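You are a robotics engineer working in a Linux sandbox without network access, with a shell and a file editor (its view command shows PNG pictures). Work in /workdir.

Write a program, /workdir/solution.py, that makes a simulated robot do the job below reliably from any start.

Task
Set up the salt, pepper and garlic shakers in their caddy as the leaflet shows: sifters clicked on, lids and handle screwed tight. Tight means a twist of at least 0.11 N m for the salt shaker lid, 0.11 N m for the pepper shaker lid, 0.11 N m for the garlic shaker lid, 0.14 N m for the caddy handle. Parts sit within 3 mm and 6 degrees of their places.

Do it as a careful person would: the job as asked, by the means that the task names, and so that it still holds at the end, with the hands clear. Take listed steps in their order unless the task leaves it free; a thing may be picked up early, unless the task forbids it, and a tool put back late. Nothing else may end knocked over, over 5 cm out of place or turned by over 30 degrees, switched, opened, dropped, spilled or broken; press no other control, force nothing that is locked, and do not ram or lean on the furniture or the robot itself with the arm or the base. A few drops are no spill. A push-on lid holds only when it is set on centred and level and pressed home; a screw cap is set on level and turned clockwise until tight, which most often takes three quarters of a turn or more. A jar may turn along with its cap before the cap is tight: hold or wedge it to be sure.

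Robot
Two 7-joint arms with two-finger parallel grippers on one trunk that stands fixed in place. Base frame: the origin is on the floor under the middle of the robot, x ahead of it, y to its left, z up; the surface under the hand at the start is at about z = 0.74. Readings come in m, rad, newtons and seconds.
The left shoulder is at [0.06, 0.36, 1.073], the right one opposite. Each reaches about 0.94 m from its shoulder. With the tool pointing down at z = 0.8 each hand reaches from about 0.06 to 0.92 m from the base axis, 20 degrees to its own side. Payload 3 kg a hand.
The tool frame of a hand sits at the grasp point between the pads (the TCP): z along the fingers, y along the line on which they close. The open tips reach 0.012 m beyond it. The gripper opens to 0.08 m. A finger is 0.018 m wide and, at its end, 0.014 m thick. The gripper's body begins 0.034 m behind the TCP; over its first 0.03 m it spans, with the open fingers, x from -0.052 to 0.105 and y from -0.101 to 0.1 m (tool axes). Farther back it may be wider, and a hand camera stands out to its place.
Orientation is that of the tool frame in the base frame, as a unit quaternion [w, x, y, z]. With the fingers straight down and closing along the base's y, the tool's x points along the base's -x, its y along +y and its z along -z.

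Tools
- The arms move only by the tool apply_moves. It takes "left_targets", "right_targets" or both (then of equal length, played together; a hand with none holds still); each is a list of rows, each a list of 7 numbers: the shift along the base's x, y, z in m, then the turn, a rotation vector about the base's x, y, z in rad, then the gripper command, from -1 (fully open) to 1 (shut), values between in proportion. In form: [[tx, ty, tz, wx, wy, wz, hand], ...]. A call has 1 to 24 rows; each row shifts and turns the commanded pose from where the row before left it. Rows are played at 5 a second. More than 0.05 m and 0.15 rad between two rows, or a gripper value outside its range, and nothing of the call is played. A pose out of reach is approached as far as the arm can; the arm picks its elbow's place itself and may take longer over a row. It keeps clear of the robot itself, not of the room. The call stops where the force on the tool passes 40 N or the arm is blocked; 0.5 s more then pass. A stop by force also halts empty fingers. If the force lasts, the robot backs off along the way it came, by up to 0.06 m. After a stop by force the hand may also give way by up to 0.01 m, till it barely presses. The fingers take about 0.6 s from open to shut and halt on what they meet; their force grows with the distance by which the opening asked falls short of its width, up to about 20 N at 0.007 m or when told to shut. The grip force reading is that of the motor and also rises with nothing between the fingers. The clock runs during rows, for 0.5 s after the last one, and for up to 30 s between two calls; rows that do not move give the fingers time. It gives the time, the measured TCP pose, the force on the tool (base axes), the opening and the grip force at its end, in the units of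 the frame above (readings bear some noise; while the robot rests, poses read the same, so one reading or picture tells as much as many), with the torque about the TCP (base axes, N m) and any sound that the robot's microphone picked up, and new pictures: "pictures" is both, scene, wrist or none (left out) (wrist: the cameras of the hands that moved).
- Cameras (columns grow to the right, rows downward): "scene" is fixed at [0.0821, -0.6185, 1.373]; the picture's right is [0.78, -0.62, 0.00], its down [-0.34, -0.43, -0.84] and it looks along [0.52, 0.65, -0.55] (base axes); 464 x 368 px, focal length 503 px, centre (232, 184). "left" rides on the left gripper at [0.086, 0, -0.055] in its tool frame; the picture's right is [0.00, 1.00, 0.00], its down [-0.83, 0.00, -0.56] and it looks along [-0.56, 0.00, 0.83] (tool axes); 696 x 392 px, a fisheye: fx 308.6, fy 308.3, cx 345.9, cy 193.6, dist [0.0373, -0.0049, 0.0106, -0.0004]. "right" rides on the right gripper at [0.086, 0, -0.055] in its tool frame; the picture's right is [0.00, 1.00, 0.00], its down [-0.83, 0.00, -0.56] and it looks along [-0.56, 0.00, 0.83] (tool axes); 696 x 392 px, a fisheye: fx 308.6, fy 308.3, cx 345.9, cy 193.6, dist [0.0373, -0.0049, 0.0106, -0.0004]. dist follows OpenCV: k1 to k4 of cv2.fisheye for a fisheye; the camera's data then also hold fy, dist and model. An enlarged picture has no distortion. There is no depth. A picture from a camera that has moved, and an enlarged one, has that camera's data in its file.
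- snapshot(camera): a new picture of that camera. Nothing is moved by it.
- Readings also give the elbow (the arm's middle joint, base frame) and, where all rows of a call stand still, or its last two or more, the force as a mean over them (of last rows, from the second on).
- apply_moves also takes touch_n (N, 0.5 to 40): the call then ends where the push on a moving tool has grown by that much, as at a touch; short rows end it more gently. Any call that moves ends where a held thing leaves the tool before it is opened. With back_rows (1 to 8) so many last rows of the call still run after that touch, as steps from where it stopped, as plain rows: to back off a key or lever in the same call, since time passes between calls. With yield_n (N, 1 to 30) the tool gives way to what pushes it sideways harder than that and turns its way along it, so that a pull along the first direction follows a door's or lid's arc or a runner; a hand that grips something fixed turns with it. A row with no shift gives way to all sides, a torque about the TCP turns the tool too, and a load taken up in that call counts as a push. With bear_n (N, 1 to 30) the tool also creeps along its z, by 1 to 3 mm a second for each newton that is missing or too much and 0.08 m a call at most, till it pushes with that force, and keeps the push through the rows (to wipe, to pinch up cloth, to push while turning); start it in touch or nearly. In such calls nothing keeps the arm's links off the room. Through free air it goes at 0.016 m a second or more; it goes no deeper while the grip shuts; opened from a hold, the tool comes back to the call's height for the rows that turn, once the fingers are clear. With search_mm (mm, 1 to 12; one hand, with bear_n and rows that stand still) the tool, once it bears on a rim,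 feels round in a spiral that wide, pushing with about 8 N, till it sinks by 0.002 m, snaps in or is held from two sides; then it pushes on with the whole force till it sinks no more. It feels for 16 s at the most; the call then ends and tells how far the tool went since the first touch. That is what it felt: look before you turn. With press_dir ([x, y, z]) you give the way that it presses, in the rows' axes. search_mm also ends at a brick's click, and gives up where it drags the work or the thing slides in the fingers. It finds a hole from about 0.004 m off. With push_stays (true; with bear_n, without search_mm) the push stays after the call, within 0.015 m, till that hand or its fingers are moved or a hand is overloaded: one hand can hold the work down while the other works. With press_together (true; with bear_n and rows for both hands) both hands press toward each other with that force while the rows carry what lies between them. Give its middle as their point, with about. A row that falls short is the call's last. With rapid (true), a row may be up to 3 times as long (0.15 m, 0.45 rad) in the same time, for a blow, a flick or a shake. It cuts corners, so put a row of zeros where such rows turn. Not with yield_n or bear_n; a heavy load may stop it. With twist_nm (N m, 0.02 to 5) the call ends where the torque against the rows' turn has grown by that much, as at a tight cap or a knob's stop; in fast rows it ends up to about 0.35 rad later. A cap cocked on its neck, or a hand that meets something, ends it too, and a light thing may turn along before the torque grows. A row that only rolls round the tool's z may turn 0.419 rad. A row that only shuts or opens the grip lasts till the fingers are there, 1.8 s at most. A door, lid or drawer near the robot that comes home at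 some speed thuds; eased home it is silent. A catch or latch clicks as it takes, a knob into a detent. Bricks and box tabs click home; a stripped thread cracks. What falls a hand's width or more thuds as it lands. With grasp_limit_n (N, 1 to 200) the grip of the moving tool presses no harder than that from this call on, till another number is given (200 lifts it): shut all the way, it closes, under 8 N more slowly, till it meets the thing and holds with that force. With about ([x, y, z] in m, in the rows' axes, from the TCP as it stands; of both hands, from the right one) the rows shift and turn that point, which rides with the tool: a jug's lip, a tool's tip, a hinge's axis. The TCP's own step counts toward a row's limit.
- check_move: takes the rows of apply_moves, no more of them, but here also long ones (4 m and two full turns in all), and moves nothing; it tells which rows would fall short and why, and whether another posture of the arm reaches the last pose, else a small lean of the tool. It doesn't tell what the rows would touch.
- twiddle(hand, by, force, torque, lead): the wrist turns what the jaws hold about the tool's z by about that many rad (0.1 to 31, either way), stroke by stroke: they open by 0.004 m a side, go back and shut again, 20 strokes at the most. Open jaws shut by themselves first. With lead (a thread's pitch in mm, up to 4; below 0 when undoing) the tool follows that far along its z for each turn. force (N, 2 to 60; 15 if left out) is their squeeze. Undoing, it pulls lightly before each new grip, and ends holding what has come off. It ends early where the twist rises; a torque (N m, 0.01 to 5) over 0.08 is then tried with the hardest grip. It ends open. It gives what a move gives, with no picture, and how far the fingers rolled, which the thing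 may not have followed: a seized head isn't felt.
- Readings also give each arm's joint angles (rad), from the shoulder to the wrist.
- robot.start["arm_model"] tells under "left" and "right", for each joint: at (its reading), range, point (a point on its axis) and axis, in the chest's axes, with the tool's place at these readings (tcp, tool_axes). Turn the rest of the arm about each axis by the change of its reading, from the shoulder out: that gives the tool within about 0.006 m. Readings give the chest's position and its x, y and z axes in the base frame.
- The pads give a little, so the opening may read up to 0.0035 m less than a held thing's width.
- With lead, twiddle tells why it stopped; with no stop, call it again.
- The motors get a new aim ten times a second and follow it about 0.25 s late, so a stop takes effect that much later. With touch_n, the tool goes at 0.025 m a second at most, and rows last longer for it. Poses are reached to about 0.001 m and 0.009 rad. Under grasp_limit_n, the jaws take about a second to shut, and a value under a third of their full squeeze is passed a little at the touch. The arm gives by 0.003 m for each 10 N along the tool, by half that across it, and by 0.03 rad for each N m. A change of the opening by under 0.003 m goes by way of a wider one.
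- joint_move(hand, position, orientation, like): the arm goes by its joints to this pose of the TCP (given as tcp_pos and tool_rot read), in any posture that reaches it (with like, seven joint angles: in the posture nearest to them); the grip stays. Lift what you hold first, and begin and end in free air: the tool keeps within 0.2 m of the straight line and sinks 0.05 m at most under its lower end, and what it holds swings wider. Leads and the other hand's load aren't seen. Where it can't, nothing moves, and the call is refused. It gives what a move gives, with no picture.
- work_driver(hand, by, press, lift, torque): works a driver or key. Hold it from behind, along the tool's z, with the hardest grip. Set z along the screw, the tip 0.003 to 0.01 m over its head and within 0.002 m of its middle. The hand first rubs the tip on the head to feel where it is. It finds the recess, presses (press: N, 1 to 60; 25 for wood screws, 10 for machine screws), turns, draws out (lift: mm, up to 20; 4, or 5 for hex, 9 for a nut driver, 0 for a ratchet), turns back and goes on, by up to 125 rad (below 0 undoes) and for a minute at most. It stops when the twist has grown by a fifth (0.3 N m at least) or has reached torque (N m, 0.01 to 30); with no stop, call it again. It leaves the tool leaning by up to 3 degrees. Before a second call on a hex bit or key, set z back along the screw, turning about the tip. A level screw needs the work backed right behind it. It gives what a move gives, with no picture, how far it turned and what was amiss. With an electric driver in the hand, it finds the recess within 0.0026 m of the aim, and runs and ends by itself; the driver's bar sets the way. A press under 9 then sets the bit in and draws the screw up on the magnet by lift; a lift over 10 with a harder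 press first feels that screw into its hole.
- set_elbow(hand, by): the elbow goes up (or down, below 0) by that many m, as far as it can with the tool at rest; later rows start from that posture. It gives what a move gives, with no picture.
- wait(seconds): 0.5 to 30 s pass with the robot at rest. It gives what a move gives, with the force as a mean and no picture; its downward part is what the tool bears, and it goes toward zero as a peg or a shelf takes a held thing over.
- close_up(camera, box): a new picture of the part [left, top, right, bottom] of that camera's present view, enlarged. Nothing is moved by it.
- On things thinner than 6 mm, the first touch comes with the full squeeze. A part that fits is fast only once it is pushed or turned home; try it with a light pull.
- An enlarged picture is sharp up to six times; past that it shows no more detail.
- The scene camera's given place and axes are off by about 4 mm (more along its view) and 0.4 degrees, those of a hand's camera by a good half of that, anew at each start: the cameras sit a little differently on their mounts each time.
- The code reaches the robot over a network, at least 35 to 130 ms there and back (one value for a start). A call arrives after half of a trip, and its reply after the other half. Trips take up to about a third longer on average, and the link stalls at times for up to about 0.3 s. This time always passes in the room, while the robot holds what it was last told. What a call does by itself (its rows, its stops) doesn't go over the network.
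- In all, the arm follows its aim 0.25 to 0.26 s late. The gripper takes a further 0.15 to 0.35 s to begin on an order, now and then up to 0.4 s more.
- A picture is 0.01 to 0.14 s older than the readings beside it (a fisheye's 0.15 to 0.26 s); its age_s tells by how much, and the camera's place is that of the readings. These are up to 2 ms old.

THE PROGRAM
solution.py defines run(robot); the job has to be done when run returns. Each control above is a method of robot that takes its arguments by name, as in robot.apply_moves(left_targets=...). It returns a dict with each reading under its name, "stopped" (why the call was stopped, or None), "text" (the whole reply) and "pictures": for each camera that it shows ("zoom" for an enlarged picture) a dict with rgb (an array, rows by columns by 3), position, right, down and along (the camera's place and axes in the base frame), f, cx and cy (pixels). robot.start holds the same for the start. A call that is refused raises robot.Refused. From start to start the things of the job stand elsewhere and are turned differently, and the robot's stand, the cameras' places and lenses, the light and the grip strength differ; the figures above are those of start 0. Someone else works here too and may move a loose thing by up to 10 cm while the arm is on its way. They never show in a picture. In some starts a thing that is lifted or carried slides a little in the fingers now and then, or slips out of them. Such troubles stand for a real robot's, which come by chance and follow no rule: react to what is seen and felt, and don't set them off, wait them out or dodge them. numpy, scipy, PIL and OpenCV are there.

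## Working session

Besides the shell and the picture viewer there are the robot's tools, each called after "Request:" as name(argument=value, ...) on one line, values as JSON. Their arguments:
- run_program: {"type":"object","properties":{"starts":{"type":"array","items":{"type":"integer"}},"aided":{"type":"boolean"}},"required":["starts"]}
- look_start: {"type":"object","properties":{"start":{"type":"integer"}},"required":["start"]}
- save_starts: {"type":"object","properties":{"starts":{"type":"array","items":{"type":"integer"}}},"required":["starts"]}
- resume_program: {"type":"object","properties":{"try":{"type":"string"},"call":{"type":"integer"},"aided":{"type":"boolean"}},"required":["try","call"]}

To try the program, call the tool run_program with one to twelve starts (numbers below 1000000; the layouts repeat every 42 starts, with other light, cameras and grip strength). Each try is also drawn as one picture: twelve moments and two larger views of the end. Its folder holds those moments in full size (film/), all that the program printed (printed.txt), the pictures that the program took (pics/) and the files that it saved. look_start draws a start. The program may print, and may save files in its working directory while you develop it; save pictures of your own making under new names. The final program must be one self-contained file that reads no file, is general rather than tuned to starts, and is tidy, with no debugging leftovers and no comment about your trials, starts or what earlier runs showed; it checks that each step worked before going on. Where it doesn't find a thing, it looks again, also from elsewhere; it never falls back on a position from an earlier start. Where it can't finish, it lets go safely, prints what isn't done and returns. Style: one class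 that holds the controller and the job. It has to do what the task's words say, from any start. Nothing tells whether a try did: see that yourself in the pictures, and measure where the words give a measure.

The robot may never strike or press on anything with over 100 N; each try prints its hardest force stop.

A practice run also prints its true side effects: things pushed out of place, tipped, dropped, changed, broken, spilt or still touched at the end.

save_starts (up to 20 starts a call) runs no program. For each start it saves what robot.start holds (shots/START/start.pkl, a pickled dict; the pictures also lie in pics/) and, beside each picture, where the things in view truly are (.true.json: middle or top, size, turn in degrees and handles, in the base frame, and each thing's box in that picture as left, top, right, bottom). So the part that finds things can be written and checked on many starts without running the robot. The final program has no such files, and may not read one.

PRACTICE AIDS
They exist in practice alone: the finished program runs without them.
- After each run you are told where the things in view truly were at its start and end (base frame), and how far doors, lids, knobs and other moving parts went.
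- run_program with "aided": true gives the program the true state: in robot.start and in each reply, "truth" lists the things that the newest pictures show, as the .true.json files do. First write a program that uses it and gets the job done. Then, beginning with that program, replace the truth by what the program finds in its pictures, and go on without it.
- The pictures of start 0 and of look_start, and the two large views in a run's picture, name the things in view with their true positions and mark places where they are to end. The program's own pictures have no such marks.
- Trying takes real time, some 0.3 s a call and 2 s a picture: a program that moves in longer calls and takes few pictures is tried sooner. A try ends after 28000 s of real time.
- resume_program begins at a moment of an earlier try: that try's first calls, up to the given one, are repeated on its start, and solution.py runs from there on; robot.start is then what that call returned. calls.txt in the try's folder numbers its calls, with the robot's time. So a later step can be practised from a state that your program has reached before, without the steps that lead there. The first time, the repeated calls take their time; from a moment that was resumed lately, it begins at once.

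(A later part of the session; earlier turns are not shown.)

```bash
cd /workdir && cat src/p1_geometry.py src/p2_vision.py
```

```text
"""Sets up the salt, pepper and garlic shakers in their caddy, as the leaflet shows.

The hand cameras find every part by fitting the outline of its shape to the edges in
the pictures. Grasps are chosen on a height map of the table. Lengths are in metres,
except in the tables of shapes, and poses are 4 x 4 matrices in the base frame.
"""
from contextlib import suppress
from functools import cache
from itertools import product
from operator import itemgetter
from types import SimpleNamespace

import cv2
import numpy as np
from scipy.spatial import ConvexHull
from scipy.spatial.transform import Rotation

MM = 0.001
TABLE = 0.74
BOARD = 0.009
UP = np.array([0.0, 0.0, 1.0])
SIDE = {'left': 1, 'right': -1}
OTHER = {'left': 'right', 'right': 'left'}
SPICES = ('salt', 'pepper', 'garlic')

# What lies inside an edge: a spice's colour in print, that colour in glossy plastic (add GLOSSY),
# something dark, the handle's wood, its ferrule, or anything at all.
BLUE, RED, GREEN, GLOSSY, DARK, WALNUT, BRASS, ANY = 0, 1, 2, 3, 6, 7, 8, 9
WOOD = (0.19, -0.25)
COLOUR = dict(zip(SPICES, (BLUE, RED, GREEN)))

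# Shapes, in mm. A part's frame has its origin in the middle of its base and z along its axis.
# Round parts are given as (height, radius) from the base up.
PROFILE = {
    'sifter': [(0, 17.3), (9.8, 17.45), (11, 16.3)],
    'lid': [(0, 21.65), (24.3, 21.55), (27, 18.8)],
    'handle': [(0, 13.25), (17.7, 13.35), (18, 12.45), (59.3, 8.75), (95, 10.9), (101, 14.85), (116, 14.85),
               (123, 9.9)],
}
HEIGHT = {'jar': 0.092, 'sifter': 0.011, 'lid': 0.027, 'handle': 0.123, 'caddy': 0.044, 'pads': 0}
BORE = {'sifter': 16.0, 'lid': 19.1}
LABEL = SimpleNamespace(plane=23.3, half=18.0, foot=32.3, band=54.4, top=65.35)
FILLING = SimpleNamespace(half=19.5, foot=4.2, wide=20, shoulder=68, radius=13.35, neck=76, top=89.6)
# The caddy's x runs from the salt's pocket to the garlic's, its y from the labels to the stud.
POCKET = {spice: np.array([x, -9, 11]) * MM for spice, x in zip(SPICES, (-72, 0, 72))}
STUD = np.array([0, 50.9, 30.5]) * MM
TAG = SimpleNamespace(half=30.0, low=(-65.6, 21.2), high=(-45.2, 37.1))
RIM = SimpleNamespace(z=39.55, back=24.75, end=105.3, pocket=26.45)
STUD_PROFILE = [(0, 3), (13.2, 3)]
# The straight edges of an open finger's dark pad, in the tool frame.
PAD_LINES = np.array([[(9, 49.5, 10.19), (9, 41.5, 10.02)], [(9, 49.36, -4.5), (9, 49.24, 8.5)],
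                      [(-8, 48.16, -5), (8, 48.17, -5)], [(-9, 40.5, -4.46), (-9, 47.5, -4.67)]])
# The hand camera's nominal pose in the tool frame.
MOUNT = np.array([[0, -0.82698, -0.56223, 0.0857], [1, 0, 0, 0], [0, -0.56223, 0.82698, -0.0542], [0, 0, 0, 1]])


# ---------------------------------------------------------------- geometry

def unit(v):
    return v / np.maximum(np.linalg.norm(v, axis=-1, keepdims=True), 1e-12)


def wrap(angle):
    return (angle + np.pi) % (2 * np.pi) - np.pi


def turn(vector):
    return cv2.Rodrigues(np.asarray(vector, float))[0]


def turn_vector(matrix):
    return Rotation.from_matrix(matrix).as_rotvec()


def swing(a, b):
    """The shortest turn, as a vector, from direction a to direction b."""
    normal = np.cross(a, b)
    if np.linalg.norm(normal) < 1e-9:
        normal = np.cross(a, [0.6, 0.8, 0.1]) * 1e-9
    return unit(normal) * np.arctan2(np.linalg.norm(normal), a @ b)


def frame(rotation=np.eye(3), position=(0, 0, 0)):
    pose = np.eye(4)
    pose[:3, :3], pose[:3, 3] = rotation, position
    return pose


def moved(pose, shift):
    return frame(pose[:3, :3], pose[:3, 3] + shift)


def turned(pose, vector, about):
    rotation = turn(vector)
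    return frame(rotation @ pose[:3, :3], about + rotation @ (pose[:3, 3] - about))


def place(pose, points):
    return np.asarray(points) @ pose[:3, :3].T + pose[:3, 3]


def local(pose, points):
    return (np.asarray(points) - pose[:3, 3]) @ pose[:3, :3]


def tilt(pose):
    return np.arccos(np.clip(pose[2, 2], -1, 1))


def middle(kind, pose):
    return place(pose, UP * HEIGHT[kind] / 2)


def ring(count):
    angles = np.arange(count) * 2 * np.pi / count
    return np.column_stack([np.cos(angles), np.sin(angles), np.zeros(count)])


def box(xs, ys, zs):
    return np.array(list(product(xs, ys, zs)), float) * MM


def drum(radius, low, high):
    return np.vstack([ring(12) * radius + UP * z for z in (low, high)]) * MM


def blocks(kind):
    """A part as a few convex blocks, each given by its corners."""
    if kind == 'caddy':
        return [box((-106, 106), (-55, 25), (0, 40)), box((-106, 106), (-69, -55), (0, 30)),
                box((-19, 19), (25, 69), (0, 11)), drum(11, 0, 44) + STUD * [1, 1, 0]]
    if kind == 'jar':
        return [box((-23, 23), (-23, 23), (0, 71)), drum(16, 71, 92)]
    if kind == 'handle':
        return [drum(12, 0, 85), drum(15, 85, 123)]
    return [drum(PROFILE[kind][0][1], 0, HEIGHT[kind] / MM)]


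def resting(kind, pose, level=TABLE):
    """The pose, raised or lowered until the part stands on the given level."""
    return moved(pose, UP * (level - place(pose, np.vstack(blocks(kind)))[:, 2].min()))


def gripper_blocks(opening):
    """The two pads, the two upper fingers, and the body with the camera, in the tool frame."""
    w = opening / 2 / MM
    pad = box((-9, 9), (w, w + 14.5), (-9, 12.5))
    finger = box((-11, 11), (w + 2, w + 17), (-38, -9))
    finger[::2, 1] += 10 * MM
    mirror = [1, -1, 1]
    return [pad, pad * mirror, finger, finger * mirror,
            box((-23, 23), (-103, 103), (-120, -34)), box((-54, -23), (-10, 10), (-86, -45)),
            box((73, 110), (-15, 15), (-88, -44)), box((23, 110), (-15, 15), (-100, -65)),
            box((-47, 47), (-47, 47), (-200, -110))]


def solids(convex):
    """The planes that bound a list of convex blocks, and the row at which each block's begin."""
    far_below = box((0, 1), (0, 1), (-9001, -9000))
    planes = [np.unique(ConvexHull(block).equations.round(6), axis=0) for block in convex or [far_below]]
    return SimpleNamespace(planes=np.vstack(planes), starts=np.cumsum([0] + [len(p) for p in planes[:-1]]))


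NOTHING = solids([])


def gaps(others, points):
    """How far each point lies outside each of the solids."""
    return np.maximum.reduceat(points @ others.planes[:, :3].T + others.planes[:, 3], others.starts, -1)


def hidden(others, eye, points):
    """Which points lie behind one of the solids, or within a millimetre of that."""
    near, far = (p @ others.planes[:, :3].T + others.planes[:, 3] - MM for p in (eye, points))
    crossing = near / (near - far + 1e-12)
    enter = np.maximum.reduceat(np.where(near > 0, np.where(far > 0, 1, crossing), 0), others.starts, -1)
    leave = np.minimum.reduceat(np.where((near <= 0) & (far > 0), crossing, 1), others.starts, -1)
    return (enter < leave).any(-1)

# ---------------------------------------------------------------- pictures

def chroma(rgb):
    """Log red over green, log blue over green, and log brightness."""
    logs = np.log(rgb + 4)
    return logs[..., 0] - logs[..., 1], logs[..., 2] - logs[..., 1], logs.mean(-1)


def tints(rgb):
    """How blue, red and green each pixel is, from 0 to 1."""
    a, b, _ = chroma(rgb)
    pure = np.stack([1.5 * np.minimum(b, -a), np.minimum(a, a + 1.5 * b), 1.5 * np.minimum(-a, -b)], -1)
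    return np.clip((pure - 0.05) / 0.4, 0, 1)


def features(rgb):
    """For each kind of edge but the last, a value that falls across it from the inside out."""
    a, b, light = chroma(rgb)
    off_wood = (np.stack([a, b], -1) - WOOD) @ [[-0.7, 0.7, -0.85], [0.7, 0.7, -0.5]]
    off_wood = np.clip(off_wood / 0.25, 0, 1) * np.interp(np.hypot(a, b), [0.05, 0.11], [0.3, 0.7])[..., None]
    pure = tints(rgb)
    rest = np.stack([-2 * light, np.minimum(6 * a + 2.2 * b, 2.2), np.clip(-2.5 * b - 0.8, 0, 1)], -1)
    return np.concatenate([pure, off_wood + 0.45 * pure, rest], -1)


def white_balance(pictures):
    """Gains that give the wood, which fills most of these pictures, its usual colour."""
    a, b, _ = chroma(np.concatenate([p['rgb'][::3, ::3] for p in pictures]).astype('f4'))
    wood = (a - b > 0.25) & (a - b < 0.8)
    return np.exp([WOOD[0] - np.median(a[wood]), 0, WOOD[1] - np.median(b[wood])]).astype('f4')


def make_view(picture, gains, camera, hand_blocks=()):
    """A picture with its camera's pose and a mask of what neither the hand nor the lens's rim hides."""
    view = SimpleNamespace(
        rgb=cv2.GaussianBlur(picture['rgb'].astype('f4') * gains, (0, 0), 0.7),
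        pose=camera, eye=camera[:3, 3], dist=picture.get('dist'),
        focal=np.array([picture['f'], picture.get('fy', picture['f'])]),
        centre=np.array([picture['cx'], picture['cy']]) - 0.5)
    mask = np.ones(view.rgb.shape[:2], 'u1')
    for block in hand_blocks:
        if local(camera, block)[:, 2].min() > 0.01:
            cv2.fillConvexPoly(mask, cv2.convexHull(np.round(project(view, block)).astype('i4')), 0)
    if view.dist is not None:
        rows, columns = np.ogrid[:mask.shape[0], :mask.shape[1]]
        mask[np.hypot(columns - view.centre[0], rows - view.centre[1]) > 1.1 * view.focal[0]] = 0
    mask[[0, -1]] = mask[:, [0, -1]] = 0
    view.mask = cv2.erode(mask, np.ones((7, 7))) > 0
    return view


def fisheye_factor(view, angle):
    return np.polyval([*view.dist[::-1], 1], angle ** 2)


def project(view, points):
    p = local(view.pose, points)
    if view.dist is None:
        scale = 1 / np.maximum(p[..., 2], 1e-3)
    else:
        off_axis = np.hypot(p[..., 0], p[..., 1]) + 1e-12
        angle = np.arctan2(off_axis, p[..., 2])
        scale = angle * fisheye_factor(view, np.minimum(angle, 1.3)) / off_axis
    return p[..., :2] * scale[..., None] * view.focal + view.centre


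def on_level(view, pixels, z):
    """Where the rays through pixels meet the height z."""
    xy = (np.asarray(pixels) - view.centre) / view.focal
    if view.dist is not None:
        angle = radius = np.linalg.norm(xy, axis=-1, keepdims=True) + 1e-12
        for _ in range(5):
            angle = radius / fisheye_factor(view, angle)
        xy = xy * np.tan(np.minimum(angle, 1.5)) / radius
    rays = np.concatenate([xy, np.ones_like(xy[..., :1])], -1) @ view.pose[:3, :3].T
    return view.eye + rays * (z - view.eye[2]) / np.minimum(rays[..., 2:], -1e-3)


def sample(image, pixels):
    grid = np.ascontiguousarray(pixels, 'f4')
    return cv2.remap(image, grid, None, cv2.INTER_LINEAR, borderMode=cv2.BORDER_REPLICATE)


def shows(view, points):
    pixels = np.clip(project(view, points), 0, np.array(view.mask.shape[::-1]) - 1).astype(int)
    return view.mask[pixels[..., 1], pixels[..., 0]]


# ---------------------------------------------------------------- outlines
# An outline is an array with a row for each edge point: its place, the edge's direction
# (the inside lies to the left of it), and what the inside looks like.

def edge_rows(points, directions, inside):
    return np.column_stack([points, unit(directions), np.broadcast_to(inside, len(points))])


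def path_edges(corners, inside, spacing=3):
    """Edge points along a path through corners given in mm."""
    rows = []
    for a, b in zip(np.array(corners[:-1], float), np.array(corners[1:], float)):
        length = np.linalg.norm(b - a)
        steps = np.linspace(1.5 / length, 1 - 1.5 / length, int(length / spacing) + 1)[:, None]
        rows.append(edge_rows((a + (b - a) * steps) * MM, np.tile(b - a, (len(steps), 1)), inside))
    return np.vstack(rows)


def circle_edges(radius, z, inside, count, sense=1):
    spokes = ring(count)
    return edge_rows((spokes * radius + UP * z) * MM, sense * np.cross(UP, spokes), inside)


def silhouette(profile, eye, inside):
    """The outline of a round part seen from eye, without what the part itself hides."""
    z, r = np.array(profile, float).T * MM
    spokes = ring(int(10 + 1.8 * r.max() / MM))
    slope = np.diff(r) / np.diff(z)
    facing = (spokes @ eye)[:, None] - r[:-1] - slope * (eye[2] - z[:-1]) > 0
    facing = np.column_stack([np.full(len(spokes), eye[2] < z[0]), facing,
                              np.full(len(spokes), eye[2] > z[-1])])
    i, k = np.nonzero(facing[:, 1:] != facing[:, :-1])
    points = [spokes[i] * r[k, None] + UP * z[k, None]]
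    directions = [np.cross(UP, spokes[i]) * np.where(facing[i, k + 1], 1, -1)[:, None]]
    heights = np.arange(z[0] + 1.2 * MM, z[-1] - MM, 2.5 * MM)
    k = np.searchsorted(z, heights) - 1
    radii = np.interp(heights, z, r)
    cosine = (radii + slope[k] * (eye[2] - heights)) / max(np.hypot(*eye[:2]), 1e-6)
    side = np.abs(cosine) < 0.97
    for sense in (1, -1):
        angle = np.arctan2(eye[1], eye[0]) + sense * np.arccos(cosine[side])
        out = np.column_stack([np.cos(angle), np.sin(angle), 0 * angle])
        points.append(out * radii[side, None] + UP * heights[side, None])
        directions.append(sense * (out * slope[k][side, None] + UP))
    points, directions = np.vstack(points), np.vstack(directions)
    rays = eye - points
    along = (np.r_[z, heights] - points[:, 2:]) / (rays[:, 2:] + 1e-12)
    miss = np.linalg.norm(points[:, None, :2] + along[..., None] * rays[:, None, :2], axis=2) - np.r_[r, radii]
    free = miss.min(1) > -0.05 * MM
    return edge_rows(points[free], directions[free], inside)


def jar_face(colour):
    y, x = -LABEL.plane, LABEL.half
    band = [(-x, y, LABEL.band), (x, y, LABEL.band), (x, y, LABEL.top), (-x, y, LABEL.top)]
    paper = [band[0], (-x, y, LABEL.foot), (x, y, LABEL.foot), band[1]]
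    return np.vstack([path_edges(band + band[:1], colour, 2.5), path_edges(paper, ANY, 5)])


def caddy_tags():
    rows = []
    for spice in SPICES:
        left, right = POCKET[spice][0] / MM + np.array([-1, 1]) * TAG.half
        corners = [(left, *TAG.low), (right, *TAG.low), (right, *TAG.high), (left, *TAG.high)]
        rows.append(path_edges(corners + corners[:1], COLOUR[spice], 4))
    return np.vstack(rows)


def caddy_rim():
    x, y, z = RIM.end, RIM.back, RIM.z
    paths = [[(x, -34, z), (x, y, z), (-x, y, z), (-x, -34, z)]]
    paths += [SQUARE * RIM.pocket + [*pocket[:2] / MM, z] for pocket in POCKET.values()]
    return np.vstack([path_edges(path, ANY, 6) for path in paths])


SQUARE = np.array([(1, 1, 0), (-1, 1, 0), (-1, -1, 0), (1, -1, 0), (1, 1, 0)])
PAD_EDGES = np.vstack([path_edges(line, DARK, 0.8) for line in [*PAD_LINES, *PAD_LINES[:, ::-1] * [1, -1, 1]]])
JAR_FACES = {colour: jar_face(colour) for colour in COLOUR.values()}
JAR_FOOT = path_edges([(x, -FILLING.half, FILLING.foot) for x in (-16, 16)], ANY)
JAR_SHOULDER = path_edges(SQUARE * FILLING.wide + UP * FILLING.shoulder, ANY, 3)
CADDY_TAGS = caddy_tags()
CADDY_RIM = caddy_rim()


def facing_quarters(eye, least):
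    """The turns that bring a jar's first face to each of those that face eye by at least that cosine."""
    quarters = [turn(UP * k * np.pi / 2) for k in range(4)]
    return [q for q in quarters if -unit(eye @ q - np.array([0, -LABEL.plane, LABEL.band]) * MM)[1] > least]


def outline(kind, colour, view, pose):
    """The edges of a part that face a camera and are large enough for it, in the part's frame."""
    eye = local(pose, view.eye)
    pixel = np.linalg.norm(eye) / view.focal[0]
    close = bool(pixel < 0.5 * MM)
    rows = [np.zeros((0, 7))]
    if kind == 'pads':
        rows.append(PAD_EDGES)
    elif kind == 'caddy':
        if unit(eye - CADDY_TAGS[:, :3].mean(0)) @ [0, -0.62, 0.79] > 0.2:
            rows.append(CADDY_TAGS)
        rows.append(CADDY_RIM)
        if close:
            rows.append(silhouette(STUD_PROFILE, eye - STUD, ANY) + [*STUD, 0, 0, 0, 0])
    elif kind == 'jar':
        face = np.vstack([JAR_FACES[colour], *[JAR_FOOT] * close])
        for quarter in facing_quarters(eye, max(0.08, pixel / (4.5 * MM))):
            rows.append(edge_rows(face[:, :3] @ quarter.T, face[:, 3:6] @ quarter.T, face[:, 6]))
        steep = unit(eye - UP * HEIGHT[kind])[2]
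        if steep > 0.4:
            rows += [circle_edges(FILLING.radius, FILLING.top, ANY, 24), *[JAR_SHOULDER] * bool(steep > 0.95)]
        elif close:
            neck = silhouette([(FILLING.neck, FILLING.radius), (FILLING.top, FILLING.radius)], eye, ANY)
            rows.append(neck[neck[:, 2] > FILLING.neck * MM])
    elif kind == 'handle':
        z = PROFILE[kind][1][0]
        body, collar = silhouette(PROFILE[kind], eye, WALNUT), circle_edges(12.45, 18, BRASS, 32, sense=-1)
        body[body[:, 2] < (z + 0.1) * MM, 6] = BRASS
        rows += [body, collar[unit(collar[:, :2]) @ unit(eye - UP * z * MM)[:2] > 0.2]]
    else:
        rows.append(silhouette(PROFILE[kind], eye, colour + GLOSSY))
        if kind == 'sifter' and eye[2] > 0.04 and close:
            rows.append(circle_edges(1.7, HEIGHT[kind] / MM, colour, 8, sense=-1))
    return np.vstack(rows)


# ---------------------------------------------------------------- fitting

def find_edges(view, others, pose, edges, reach):
    """Seeks the picture's edge across each point of an outline, up to reach away.

    Returns the points in view, their outward normals, the edges' offsets along these,
    how clear each edge is (0 to 1), the size of a pixel there and the kind of each edge.
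    """
    points = place(pose, edges[:, :3])
    keep = shows(view, points) & ~hidden(others, view.eye, points)
    points, edges = points[keep], edges[keep]
    if not len(points):
        return (points, points, *np.zeros((4, 0)))
    inside = edges[:, 6].astype(int)
    normals = unit(np.cross(edges[:, 3:6] @ pose[:3, :3].T, view.eye - points))
    pixels = project(view, points)
    across = project(view, points + normals * MM) - pixels
    pixel = MM / np.linalg.norm(across, axis=1)
    span = max(reach / np.median(pixel), 1.5)
    step = max(span / 24, 0.75, 0.12 * MM / np.median(pixel))
    count = int(np.ceil(span / step))
    offsets = np.arange(-count - 3, count + 4) * step
    rgb = sample(view.rgb, pixels[:, None] + unit(across)[:, None] * offsets[:, None])
    rise = np.linalg.norm(rgb[:, 2:] - rgb[:, :-2], axis=2)
    rows = np.arange(len(points))
    value, logs = features(rgb)[rows, :, np.minimum(inside, BRASS)], np.log(rgb + 12)
    change = logs[:, 1:-5] - logs[:, 5:-1]
    fall = np.where((inside == ANY)[:, None], 3 * np.abs(change).max(2), value[:, :-6] - value[:, 6:])
    fall = np.maximum(fall, (inside == WALNUT)[:, None] * (change @ [-1, -0.5, 1.5]))
    fall = np.clip(fall, 0, 1) * ((rise[:, 2:-2] >= rise[:, 1:-3]) & (rise[:, 2:-2] >= rise[:, 3:-1]))
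    best = np.argmax(fall * rise[:, 2:-2] ** 0.2 / (1 + (offsets[3:-3] / span) ** 2), axis=1)
    clear = np.clip(fall[rows, best] / 0.2 - 0.4, 0, 1)
    before, peak, after = (rise[rows, best + k] for k in (1, 2, 3))
    fraction = np.clip((after - before) / np.maximum(2 * (2 * peak - before - after), 1e-6), -0.5, 0.5)
    return points, normals, (offsets[best + 3] + fraction * step) * pixel, clear, pixel, inside


def robust_step(rows, offsets, weights, scale, stiffness, drift):
    """The change of pose that meets most offsets, under a prior from which it has drifted so far."""
    step = np.zeros(6)
    for width in (3, 1.5, 1):
        w = weights / (1 + ((offsets - rows @ step) / (scale * width)) ** 2) ** 2
        step = np.linalg.solve((rows.T * w) @ rows + stiffness, (rows.T * w) @ offsets - stiffness @ drift)
    return step


LOOSE = (0.03, 0.03, 0.03, 0.5, 0.5, 0.5)
LEVEL = (0.03, 0.03, 0.002, 1e-3, 1e-3, 0.5)
FLAT = (0.03, 0.03, 1e-5, 1e-4, 1e-4, 0.5)


def fit(views, kind, colour, pose, reaches, others=NOTHING, spread=LOOSE, axes=np.eye(3)):
    """Fits a part's outline to views, seeking edges within each of reaches (mm) in turn.

    spread is how far the pose may be off, as shifts and turns along axes. Returns the pose
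    and its support: about the share of the outline in view that lies on edges.
    """
    basis = np.kron(np.eye(2), axes)
    stiffness = basis @ np.diag(np.array(spread) ** -2.0) @ basis.T
    drift = np.zeros(6)
    for reach in reaches:
        found = [find_edges(view, others, pose, outline(kind, colour, view, pose), reach * MM)
                 for view in views]
        points, normals, offsets, clear, pixel, inside = map(np.concatenate, zip(*found))
        if clear.sum() < 6:
            return pose, 0.0
        centre = middle(kind, pose)
        rows = np.hstack([normals, np.cross(points - centre, normals)])
        scale = np.maximum(reach * MM / 2.5, pixel)
        faint = (inside == ANY) & (kind == 'jar')
        trust = clear * np.where(faint, np.minimum(np.maximum(1.5 * MM, 3 * pixel) / (reach * MM), 1) ** 3, 1)
        step = robust_step(rows, offsets, trust / scale ** 2, scale, stiffness, drift)
        pose, drift = moved(turned(pose, step[3:], centre), step[:3]), drift + step
    met = clear * (np.abs(offsets - rows @ step) < 0.25 * MM + 0.6 * pixel)
    worth = np.where(faint, 0.35, 1)
    return pose, met @ worth / (worth.sum() + 15)
```

```bash
cd /workdir && cat src/p3_survey.py src/p4_arm.py
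```

```text
# ---------------------------------------------------------------- the table from above

CELL = 0.0025
CORNER = np.array([0.15, -0.7])
GRID = CORNER + CELL * np.stack(np.meshgrid(np.arange(400), np.arange(560), indexing='ij'), -1)


def cells(points):
    return np.clip(np.round((points[..., :2] - CORNER) / CELL).astype(int), 0, np.array(GRID.shape[:2]) - 1)


def from_above(views, images, z, stride=1):
    """Each view's image laid onto the plane at height z, and how far each cell of it can be trusted."""
    grid = GRID[::stride, ::stride]
    points = np.dstack([grid, np.full(grid.shape[:2], z)])
    layers, weights = [], []
    for view, image in zip(views, images):
        layers.append(sample(image, project(view, points)))
        weights.append(shows(view, points) * unit(view.eye - points)[..., 2] ** 3)
    return np.array(layers), np.array(weights, 'f4')


def blend(layers, weights):
    return (layers * weights).sum(0) / (weights.sum(0) + 0.02)


def along_lines(image, lines, angle, cell=CELL):
    """For each cell, the image's mean over line segments (mm) turned by angle and moved there."""
    points = np.vstack([np.linspace(a, b, int(np.linalg.norm(np.subtract(a, b))) + 1) for a, b in lines])
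    steps = np.round(points @ turn(UP * angle)[:2, :2].T * MM / cell).astype(int)
    half = np.abs(steps).max(0)
    kernel = np.zeros(2 * half + 1, 'f4')
    np.add.at(kernel, tuple((steps + half).T), 1 / len(steps))
    return cv2.filter2D(image.astype('f4'), -1, kernel, borderType=cv2.BORDER_CONSTANT)


def strongest(scores, angles, level=TABLE):
    """The best of a stack of score maps, one for each angle, and the pose that it stands for."""
    k, i, j = np.unravel_index(np.argmax(scores), np.shape(scores))
    return scores[k][i, j], frame(turn(UP * angles[k]), [*GRID[i, j], level])


def find_leaflet(views):
    """The leaflet's blocks, from the line on which its white sheet meets the table and from its sides."""
    white = []
    for view in views:
        a, b, light = chroma(view.rgb)
        white.append(((np.hypot(a, b) < 0.15) & (light > np.median(light) - 0.5)).astype('f4'))
    paper = blend(*from_above(views, white, TABLE))
    angles = np.radians(np.arange(-30, 31, 1.5))
    sheet = [((x, -205), (x, 205)) for x in (4, 10)]
    around = [((x, -205), (x, 205)) for x in (-4, -10)] + [((4, y), (12, y)) for y in range(-260, 261) if abs(y) > 230]
    score, pose = strongest([along_lines(paper, sheet, a) - along_lines(paper, around, a) for a in angles], angles)
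    if score < 0.3:
        return []
    face = place(pose, np.array([[(z / 2, y, z) for y in range(-280, 281)] for z in range(10, 120, 5)]) * MM)
    across = blend(np.array([sample(image, project(view, face)) for view, image in zip(views, white)]),
                   np.array([shows(view, face) for view in views])).mean(0)
    margins = np.r_[[-1] * 10, [1] * 10, [0] * 401, [1] * 10, [-1] * 10]
    pose = moved(pose, pose[:3, 1] * (np.correlate(across, margins).argmax() - 60) * MM)
    wedge = [(x, y, z) for x, z in ((-2, 0), (133, 266), (200, 266), (200, 0)) for y in (-211, 211)]
    return [place(pose, np.array(wedge) * MM)]


def find_boards(views):
    """The blocks of the two boards and of the rails at their far ends."""
    layers, weights = from_above(views, [chroma(view.rgb)[2] for view in views], TABLE + BOARD)
    slopes = np.array([np.gradient(layer) for layer in layers])
    angles = np.radians(np.arange(-24, 25, 1.5))
    sharp = []
    for angle in angles:
        turned_slopes = np.einsum('ab,vahw->bvhw', turn(UP * angle)[:2, :2].astype('f4'), slopes)
        ridge = np.abs(turned_slopes) - np.abs(turned_slopes[::-1])
        sharp.append([blend(np.clip(part / 0.05, 0, 1), weights) for part in ridge])
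    slabs, rails, free = [], [], 1
    for half in (100, 65):
        scores = [free * (along_lines(across, [((x, -half), (x, half)) for x in (-135, 135)], angle) * half
                          + along_lines(along, [((-135, y), (135, y)) for y in (-half, half)], angle) * 135)
                  for angle, (across, along) in zip(angles, sharp)]
        score, pose = strongest(scores, angles)
        if score > 0.3 * (135 + half):
            slabs.append(place(pose, box((-135, 135), (-half, half), (0, 9))))
            rails.append(place(pose, box((122, 136), (-half, half), (0, 39))))
            if half == 100:
                rails.append(place(pose, drum(4, 0, 19) + [0.075, -0.072, 0]))
            free = np.linalg.norm(GRID - pose[:2, 3], axis=2) > 0.2
    return slabs, rails


def cloth_heights(views):
    """How high the towel and the shirt may reach over each cell, carved from their silhouettes."""
    masks = []
    for view in views:
        a, b, _ = chroma(view.rgb)
        cloth = ((a < -0.15) & (np.abs(b) < 0.16)) | ((a > 0.31) & (b < -0.42))
        cloth = cv2.morphologyEx(cv2.medianBlur(cloth.astype('u1'), 3), cv2.MORPH_CLOSE, np.ones((7, 7)))
        masks.append(cloth.astype('f4'))
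    heights, solid = 0, True
    for z in np.arange(0.005, 0.11, 0.01):
        solid = solid & (blend(*from_above(views, masks, TABLE + z, 2)) > (0.5 if z < 0.01 else 0.8))
        if z < 0.01:
            _, labels, stats, _ = cv2.connectedComponentsWithStats(solid.astype('u1'))
            solid &= stats[labels, cv2.CC_STAT_AREA] * (2 * CELL) ** 2 > 0.002
        heights = heights + 0.01 * solid
    return TABLE + np.kron(heights, np.ones((2, 2)))


# ---------------------------------------------------------------- finding parts

LEANING, LYING = 0.45 * ring(5), np.pi / 2 * ring(8)


def patches(view, colour):
    """The middles and the long axes' ends of the patches of a colour, in pixels."""
    mask = (tints(view.rgb)[..., colour] > 0.3) & view.mask
    contours, _ = cv2.findContours(mask.astype('u1'), cv2.RETR_EXTERNAL, cv2.CHAIN_APPROX_NONE)
    return [cv2.convexHull(contour)[:, 0].astype(float) for contour in contours if cv2.contourArea(contour) > 20]


def footprint(view, hull, z):
    """The middle, long direction, length and width of a patch that lies at height z."""
    centre, size, degrees = cv2.minAreaRect((on_level(view, hull, z)[:, :2] / MM).astype('f4'))
    angle = np.radians(degrees + 90 * (size[1] > size[0]))
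    return np.array([*centre, z / MM]) * MM, angle, max(size) * MM, min(size) * MM


def through(pose, point, target):
    """The pose, shifted so that its own point comes to lie at target."""
    return moved(pose, target - place(pose, point))


def colour_seeds(view, kind, colour, level):
    """Rough poses of a part that rests at about this level, one or more for each patch of its colour."""
    seeds = []
    if kind == 'caddy':
        for spice in SPICES:
            tag = np.array([POCKET[spice][0] / MM, *np.add(TAG.low, TAG.high) / 2]) * MM
            for hull in patches(view, COLOUR[spice]):
                centre, angle, length, _ = footprint(view, hull, TABLE + tag[2])
                if 0.045 < length < 0.08:
                    seeds += [through(frame(turn(UP * (angle + flip))), tag, centre) for flip in (0, np.pi)]
        return seeds
    for hull in patches(view, colour):
        if kind == 'jar':
            band = np.array([0, -LABEL.plane, (LABEL.band + LABEL.top) / 2]) * MM
            for pitch in np.radians([0, -22, 18, -90]):
                lying = resting(kind, frame(turn([pitch, 0, 0])), level)
                centre, angle, length, width = footprint(view, hull, place(lying, band)[2])
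                for flip in (0, np.pi):
                    pose = through(frame(turn(UP * (angle + flip))) @ lying, band, centre)
                    if 0.022 < length < 0.06 and width < 0.03 and local(pose, view.eye)[1] < -0.03:
                        seeds.append(pose)
        else:
            centre, _, length, width = footprint(view, hull, level + HEIGHT[kind] * 0.6)
            if 0.025 < length < 0.085 and width > 0.014:
                seeds.append(through(np.eye(4), UP * HEIGHT[kind] * 0.6, centre))
    return seeds


def handle_colours(view):
    """How much each pixel looks like the handle's dark wood beside the table's, and like its ferrule."""
    a, b, light = chroma(view.rgb)
    size = 2 * int(view.focal[0] / 10) + 1
    around = cv2.medianBlur(np.clip(light * 45, 0, 255).astype('u1'), size) / 45
    warm = np.interp(a, [0.08, 0.16, 0.6, 0.7], [0, 1, 1, 0]) * np.interp(-b, [0, 0.1], [0, 1])
    brown = warm * np.clip((around - light) / 0.6 + (a + b + 0.06) / 0.25, 0, 1)
    brass = np.interp(-b, [0.42, 0.65], [0, 1]) * np.interp(a, [0, 0.1, 0.3, 0.4], [0, 1, 1, 0])
    return brown.astype('f4'), brass.astype('f4')


def peaks(scores, count):
    """The layer and the place of each of the highest peaks in a stack of coarse maps."""
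    for _ in range(count):
        k, i, j = np.unravel_index(scores.argmax(), scores.shape)
        if scores[k, i, j] > 0.03:
            yield k, np.array([*GRID[2 * i, 2 * j], TABLE + 0.002])
        scores[:, max(i - 5, 0):i + 6, max(j - 5, 0):j + 6] = 0


def handle_seeds(views, vacant):
    """Rough poses of the handle, from brown columns, brown bars and brass spots where the table is vacant."""
    brown, brass = zip(*map(handle_colours, views))
    free = vacant(np.insert(GRID[::2, ::2], 2, TABLE + 0.012, axis=2))

    def ridges(images, z):
        level = blend(*from_above(views, images, TABLE + z, 2))
        return free * (cv2.blur(level, (3, 3)) - cv2.blur(level, (11, 11)))

    def lying(angle, height, spot):
        return through(frame(turn(UP * angle) @ turn([0, np.pi / 2, 0])), UP * height, spot + UP * 0.013)

    levels = [ridges(brown, z) for z in np.arange(0.018, 0.12, 0.02)]
    angles = np.arange(12) * np.pi / 12
    bars = np.array([along_lines(levels[0], [((-50, 0), (50, 0))], angle, 2 * CELL) for angle in angles])
    seeds = [frame(position=spot) for _, spot in peaks(np.mean(levels, 0)[None], 6)]
    for k, spot in peaks(bars, 3):
        seeds += [lying(angles[k] + flip, height, spot) for flip in (0, np.pi) for height in (0.048, 0.06, 0.072)]
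    for _, spot in peaks(ridges(brass, 0.016)[None], 2):
        seeds += [frame(position=spot), *(lying(2 * angle, 0.009, spot) for angle in angles)]
    return seeds


def upside_down(kind, pose):
    """The pose turned over, so that the part's outline stays much as it was."""
    pivot = (LABEL.band + LABEL.top) / 2 * MM if kind == 'jar' else HEIGHT[kind] / 2
    return turned(pose, pose[:3, 0] * np.pi, place(pose, UP * pivot))


def greyness(views, pose):
    """The share of a jar's faces, below their coloured bands, that shows as paper or salt or pepper."""
    face = box(np.linspace(-16, 16, 7), [-LABEL.plane], np.linspace(10, 52, 12))
    grey = [0]
    for view in views:
        for quarter in facing_quarters(local(pose, view.eye), 0.4):
            points = place(pose, face @ quarter.T)
            a, b, _ = chroma(sample(view.rgb, project(view, points)[None])[0])
            grey += list(np.hypot(a, b)[shows(view, points)] < 0.13)
    return np.mean(grey)


def plausible(kind, pose):
    """1 if a part could rest like this on the table or on a board, and down to 0.6 if it could not."""
    lowest = TABLE + pose[2, 3] - resting(kind, pose)[2, 3]
    hover = max(TABLE - lowest, lowest - TABLE - BOARD)
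    slant = abs(wrap(4 * tilt(pose))) / 4 * (kind in ('jar', 'handle'))
    return min(np.interp(hover, [0.004, 0.015], [1, 0.6]), np.interp(slant, [0.42, 0.52], [1, 0.6]))


def alike(kind, a, b):
    axis = 0 if kind == 'caddy' else 2
    return np.linalg.norm(middle(kind, a) - middle(kind, b)) < 0.004 and a[:3, axis] @ b[:3, axis] > 0.99


def best_fit(views, part, seeds, reaches, others):
    """The fits of a part from each of the seeds, as pairs of a score and a pose, the best first."""
    found, tried = [], []
    spread = LEVEL if part.kind == 'caddy' else LOOSE
    for seed in seeds:
        if any(alike(part.kind, seed, pose) for pose in tried):
            continue
        pose, support = fit(views, part.kind, part.colour, seed, reaches, others, spread)
        if part.kind == 'jar' and abs(pose[2, 2]) < 0.6 and support > 0.2:
            pose = max(pose, upside_down('jar', pose), key=lambda option: greyness(views, option))
        tried += [seed, pose]
        found.append((support * plausible(part.kind, pose), pose))
    return sorted(found, key=lambda entry: -entry[0])


def variants(kind, pose, tips):
    """The pose and, for a sifter or a lid, the upright one and that tipped by each of tips."""
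    if kind not in BORE:
        return [pose]
    level = through(np.eye(4), UP * HEIGHT[kind] / 2, middle(kind, pose))
    return [pose, level] + [turned(level, tip, middle(kind, pose)) for tip in tips]


def right_way_up(view, kind, pose):
    """The pose of a sifter or a lid, turned over if a close view shows its hollow at the other end."""
    facing = unit(local(pose, view.eye) - UP * HEIGHT[kind] / 2)[2]
    if kind not in BORE or abs(facing) < 0.45:
        return pose
    rings = np.array([ring(48) * (BORE[kind] + offset) * MM + UP * HEIGHT[kind] * (facing > 0) for offset in (0.6, -1.6)])
    rim, inside = chroma(sample(view.rgb, project(view, place(pose, rings))))[2]
    return upside_down(kind, pose) if (np.median(rim - inside) > 0.2) == (facing > 0) else pose


def search(views, parts, known, others):
    """Finds parts in wide views, away from the known blocks. Returns triples of score, part and pose."""
    def vacant(points):
        on_table = (np.abs(points[..., :2] - [0.65, 0]) < [0.4, 0.66]).all(-1)
        return on_table & (gaps(taken, points).min(-1) > 0.002)

    taken, options, found = solids(known), [], []
    for part in parts:
        if part.kind == 'handle':
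            seeds = handle_seeds(views, vacant)
        else:
            levels = TABLE + np.array([0.003, 0.04, 0.085] if part.dropped else [0.003])
            seeds = [seed for view in views for level in levels for seed in colour_seeds(view, part.kind, part.colour, level)]
        reaches = (8, 6, 4, 3, 2, 1.5)
        fits = best_fit(views, part, [seed for seed in seeds if vacant(middle(part.kind, seed))], reaches, others)
        again = [option for _, pose in fits[:6] for option in variants(part.kind, pose, LEANING)]
        fits += best_fit(views, part, again, reaches[2:], others)
        options += [(score, part, pose) for score, pose in fits if score > 0.25]
    for score, part, pose in sorted(options, key=lambda option: -option[0] - (option[1].kind == 'caddy')):
        if all(part is not other for _, other, _ in found) and vacant(middle(part.kind, pose)):
            found.append((score, part, pose))
            known = known + [place(pose, block) for block in blocks(part.kind)]
            taken = solids(known)
    return found


# ---------------------------------------------------------------- the arms

DOWN = np.diag([-1.0, 1.0, -1.0])
REACH = 0.717
TWIST = 2.72


def tool(position, yaw=0.0, lean=0.0):
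    """A tool pose. At yaw 0 the camera is on the robot's side; a positive lean lifts it."""
    return frame(turn(UP * yaw) @ DOWN @ turn([0, lean, 0]), position)


def leaning(pose):
    return np.pi - tilt(pose)


def backed(pose, distance):
    return moved(pose, -distance * pose[:3, 2])


def raised(pose, z):
    return moved(pose, UP * max(z - pose[2, 3], 0))


def shoulder(hand):
    return np.array([0.06, 0.36 * SIDE[hand], 1.073])


def wrist(hand, pose):
    """The wrist's centre, which sits off the tool's axis on the side of the shoulder."""
    on_axis = place(pose, -0.207 * UP)
    toward = shoulder(hand) - on_axis
    return on_axis + 0.088 * unit(toward - pose[:3, 2] * (toward @ pose[:3, 2]))


def stretch(hand, pose):
    return np.linalg.norm(wrist(hand, pose) - shoulder(hand))


def twist(hand, pose):
    """About how far the last joint is turned from the middle of its range."""
    x, y, _ = local(pose, shoulder(hand))
    return wrap(np.arctan2(y, x) + SIDE[hand] * np.pi / 4)


def posture(hand, pose):
    """A tool pose as its position, its lean, and its yaw as the last joint's range allows it."""
    lean = swing(-UP, pose[:3, 2])
    upright = turn(-lean) @ pose[:3, :3] @ DOWN
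    x, y, _ = pose[:3, 3] - shoulder(hand)
    expected = np.arctan2(y, x) - SIDE[hand] * np.pi / 4 + twist(hand, pose)
    return np.r_[pose[:3, 3], lean, expected + wrap(np.arctan2(upright[1, 0], upright[0, 0]) - expected)]


def path(hand, start, goal, step):
    """Poses a row apart, from start to goal, that stay within the arm's reach and twist."""
    a, b = posture(hand, start), posture(hand, goal)
    count = int(np.ceil(max(np.linalg.norm((b - a)[:3]) / step, np.linalg.norm((b - a)[3:]) / 0.13, 1e-6)))
    poses = []
    for p in np.linspace(a, b, count + 1)[1:]:
        pose = frame(turn(p[3:6]) @ turn(UP * p[6]) @ DOWN, p[:3])
        excess = max(stretch(hand, pose) - REACH - 0.001, 0)
        poses.append(moved(pose, excess * unit((shoulder(hand) - p[:3]) * [1, 1, 0])))
    return poses


def skin(block, spacing):
    """Points on the faces of a block with eight corners."""
    corners = block.reshape(2, 2, 2, 3)
    sizes = [np.linalg.norm(block[k] - block[0]) for k in (4, 2, 1)]
    steps = np.array(list(product(*(np.linspace(0, 1, int(size / spacing) + 2) for size in sizes))))
    steps = steps[(steps % 1 == 0).any(1)]
    return np.einsum('na,nb,nc,abcd->nd', *np.stack([1 - steps.T, steps.T], -1), corners)


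@cache
def hand_points(opening):
    """Points on the hand, those on the pads first."""
    spacings = (8, 8, 12, 12, 17, 15, 15, 20, 40)
    return np.vstack([skin(block, spacing * MM) for block, spacing in zip(gripper_blocks(opening), spacings)])


@cache
def hand_solids(opening):
    return solids(gripper_blocks(opening))


PAD_POINTS = 2 * len(skin(gripper_blocks(0)[0], 8 * MM))
FOREARM = MM * np.vstack([ring(12)[:7, [0, 2, 1]] * [60, 0, -60] + [x, y, 0]
                          for x, y in [*product([0], range(-55, 126, 36)), (50, 110), (100, 100)]])


def forearm_points(hand, pose):
    """Points under the wrist and the forearm, which bulges toward the other arm."""
    centre = wrist(hand, pose)
    back = unit(shoulder(hand) - centre)
    left = unit(np.cross(pose[:3, 2], back))
    return centre + FOREARM @ [back, -SIDE[hand] * left, np.cross(left, back)]


def grasps(kind, lean):
    """The tool's poses in a part's frame for a grasp at this lean to the part's axis, each with a cost."""
    at = lambda height, back=0: backed(tool(UP * height * MM, 0, lean), back * MM)
    along = np.cos(lean)
    if kind == 'jar':
        if along > 0.8:
            return [(at(65), 0), (at(73), 3)]
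        rolled = [(frame(turn(UP * roll)) @ at(height, 25 * abs(roll)), 30 * abs(roll))
                  for roll in (-0.16, -0.08, 0.08, 0.16) for height in (65, 28)]
        return [(at(65), 0), (at(46), 0), (at(28), 0.3), *rolled]
    if kind == 'handle':
        return [(at(108.5), 0)] if along > 0.85 else [(at(107, 4), 0.5 * (along < 0.5)), (at(62, 2), 6 * (along > 0.5))]
    if abs(along) < 0.4:
        return [(at(HEIGHT[kind] / MM / 2), 0)]
    tips = 12.5 * abs(along) + 9 * abs(np.sin(lean))
    clearances = {'sifter': [(2, 0), (4, 2.5)], 'lid': [(5, 0), (14, 1.5), (17.5, 4)]}[kind]
    centred = [(at(tips + clear if along > 0 else HEIGHT[kind] / MM - tips - clear), cost) for clear, cost in clearances]
    short = [(moved(pose, [np.sign(lean) * 5 * MM, 0, 0]), cost + 2) for pose, cost in centred if along < 0.96]
    return centred + short
```

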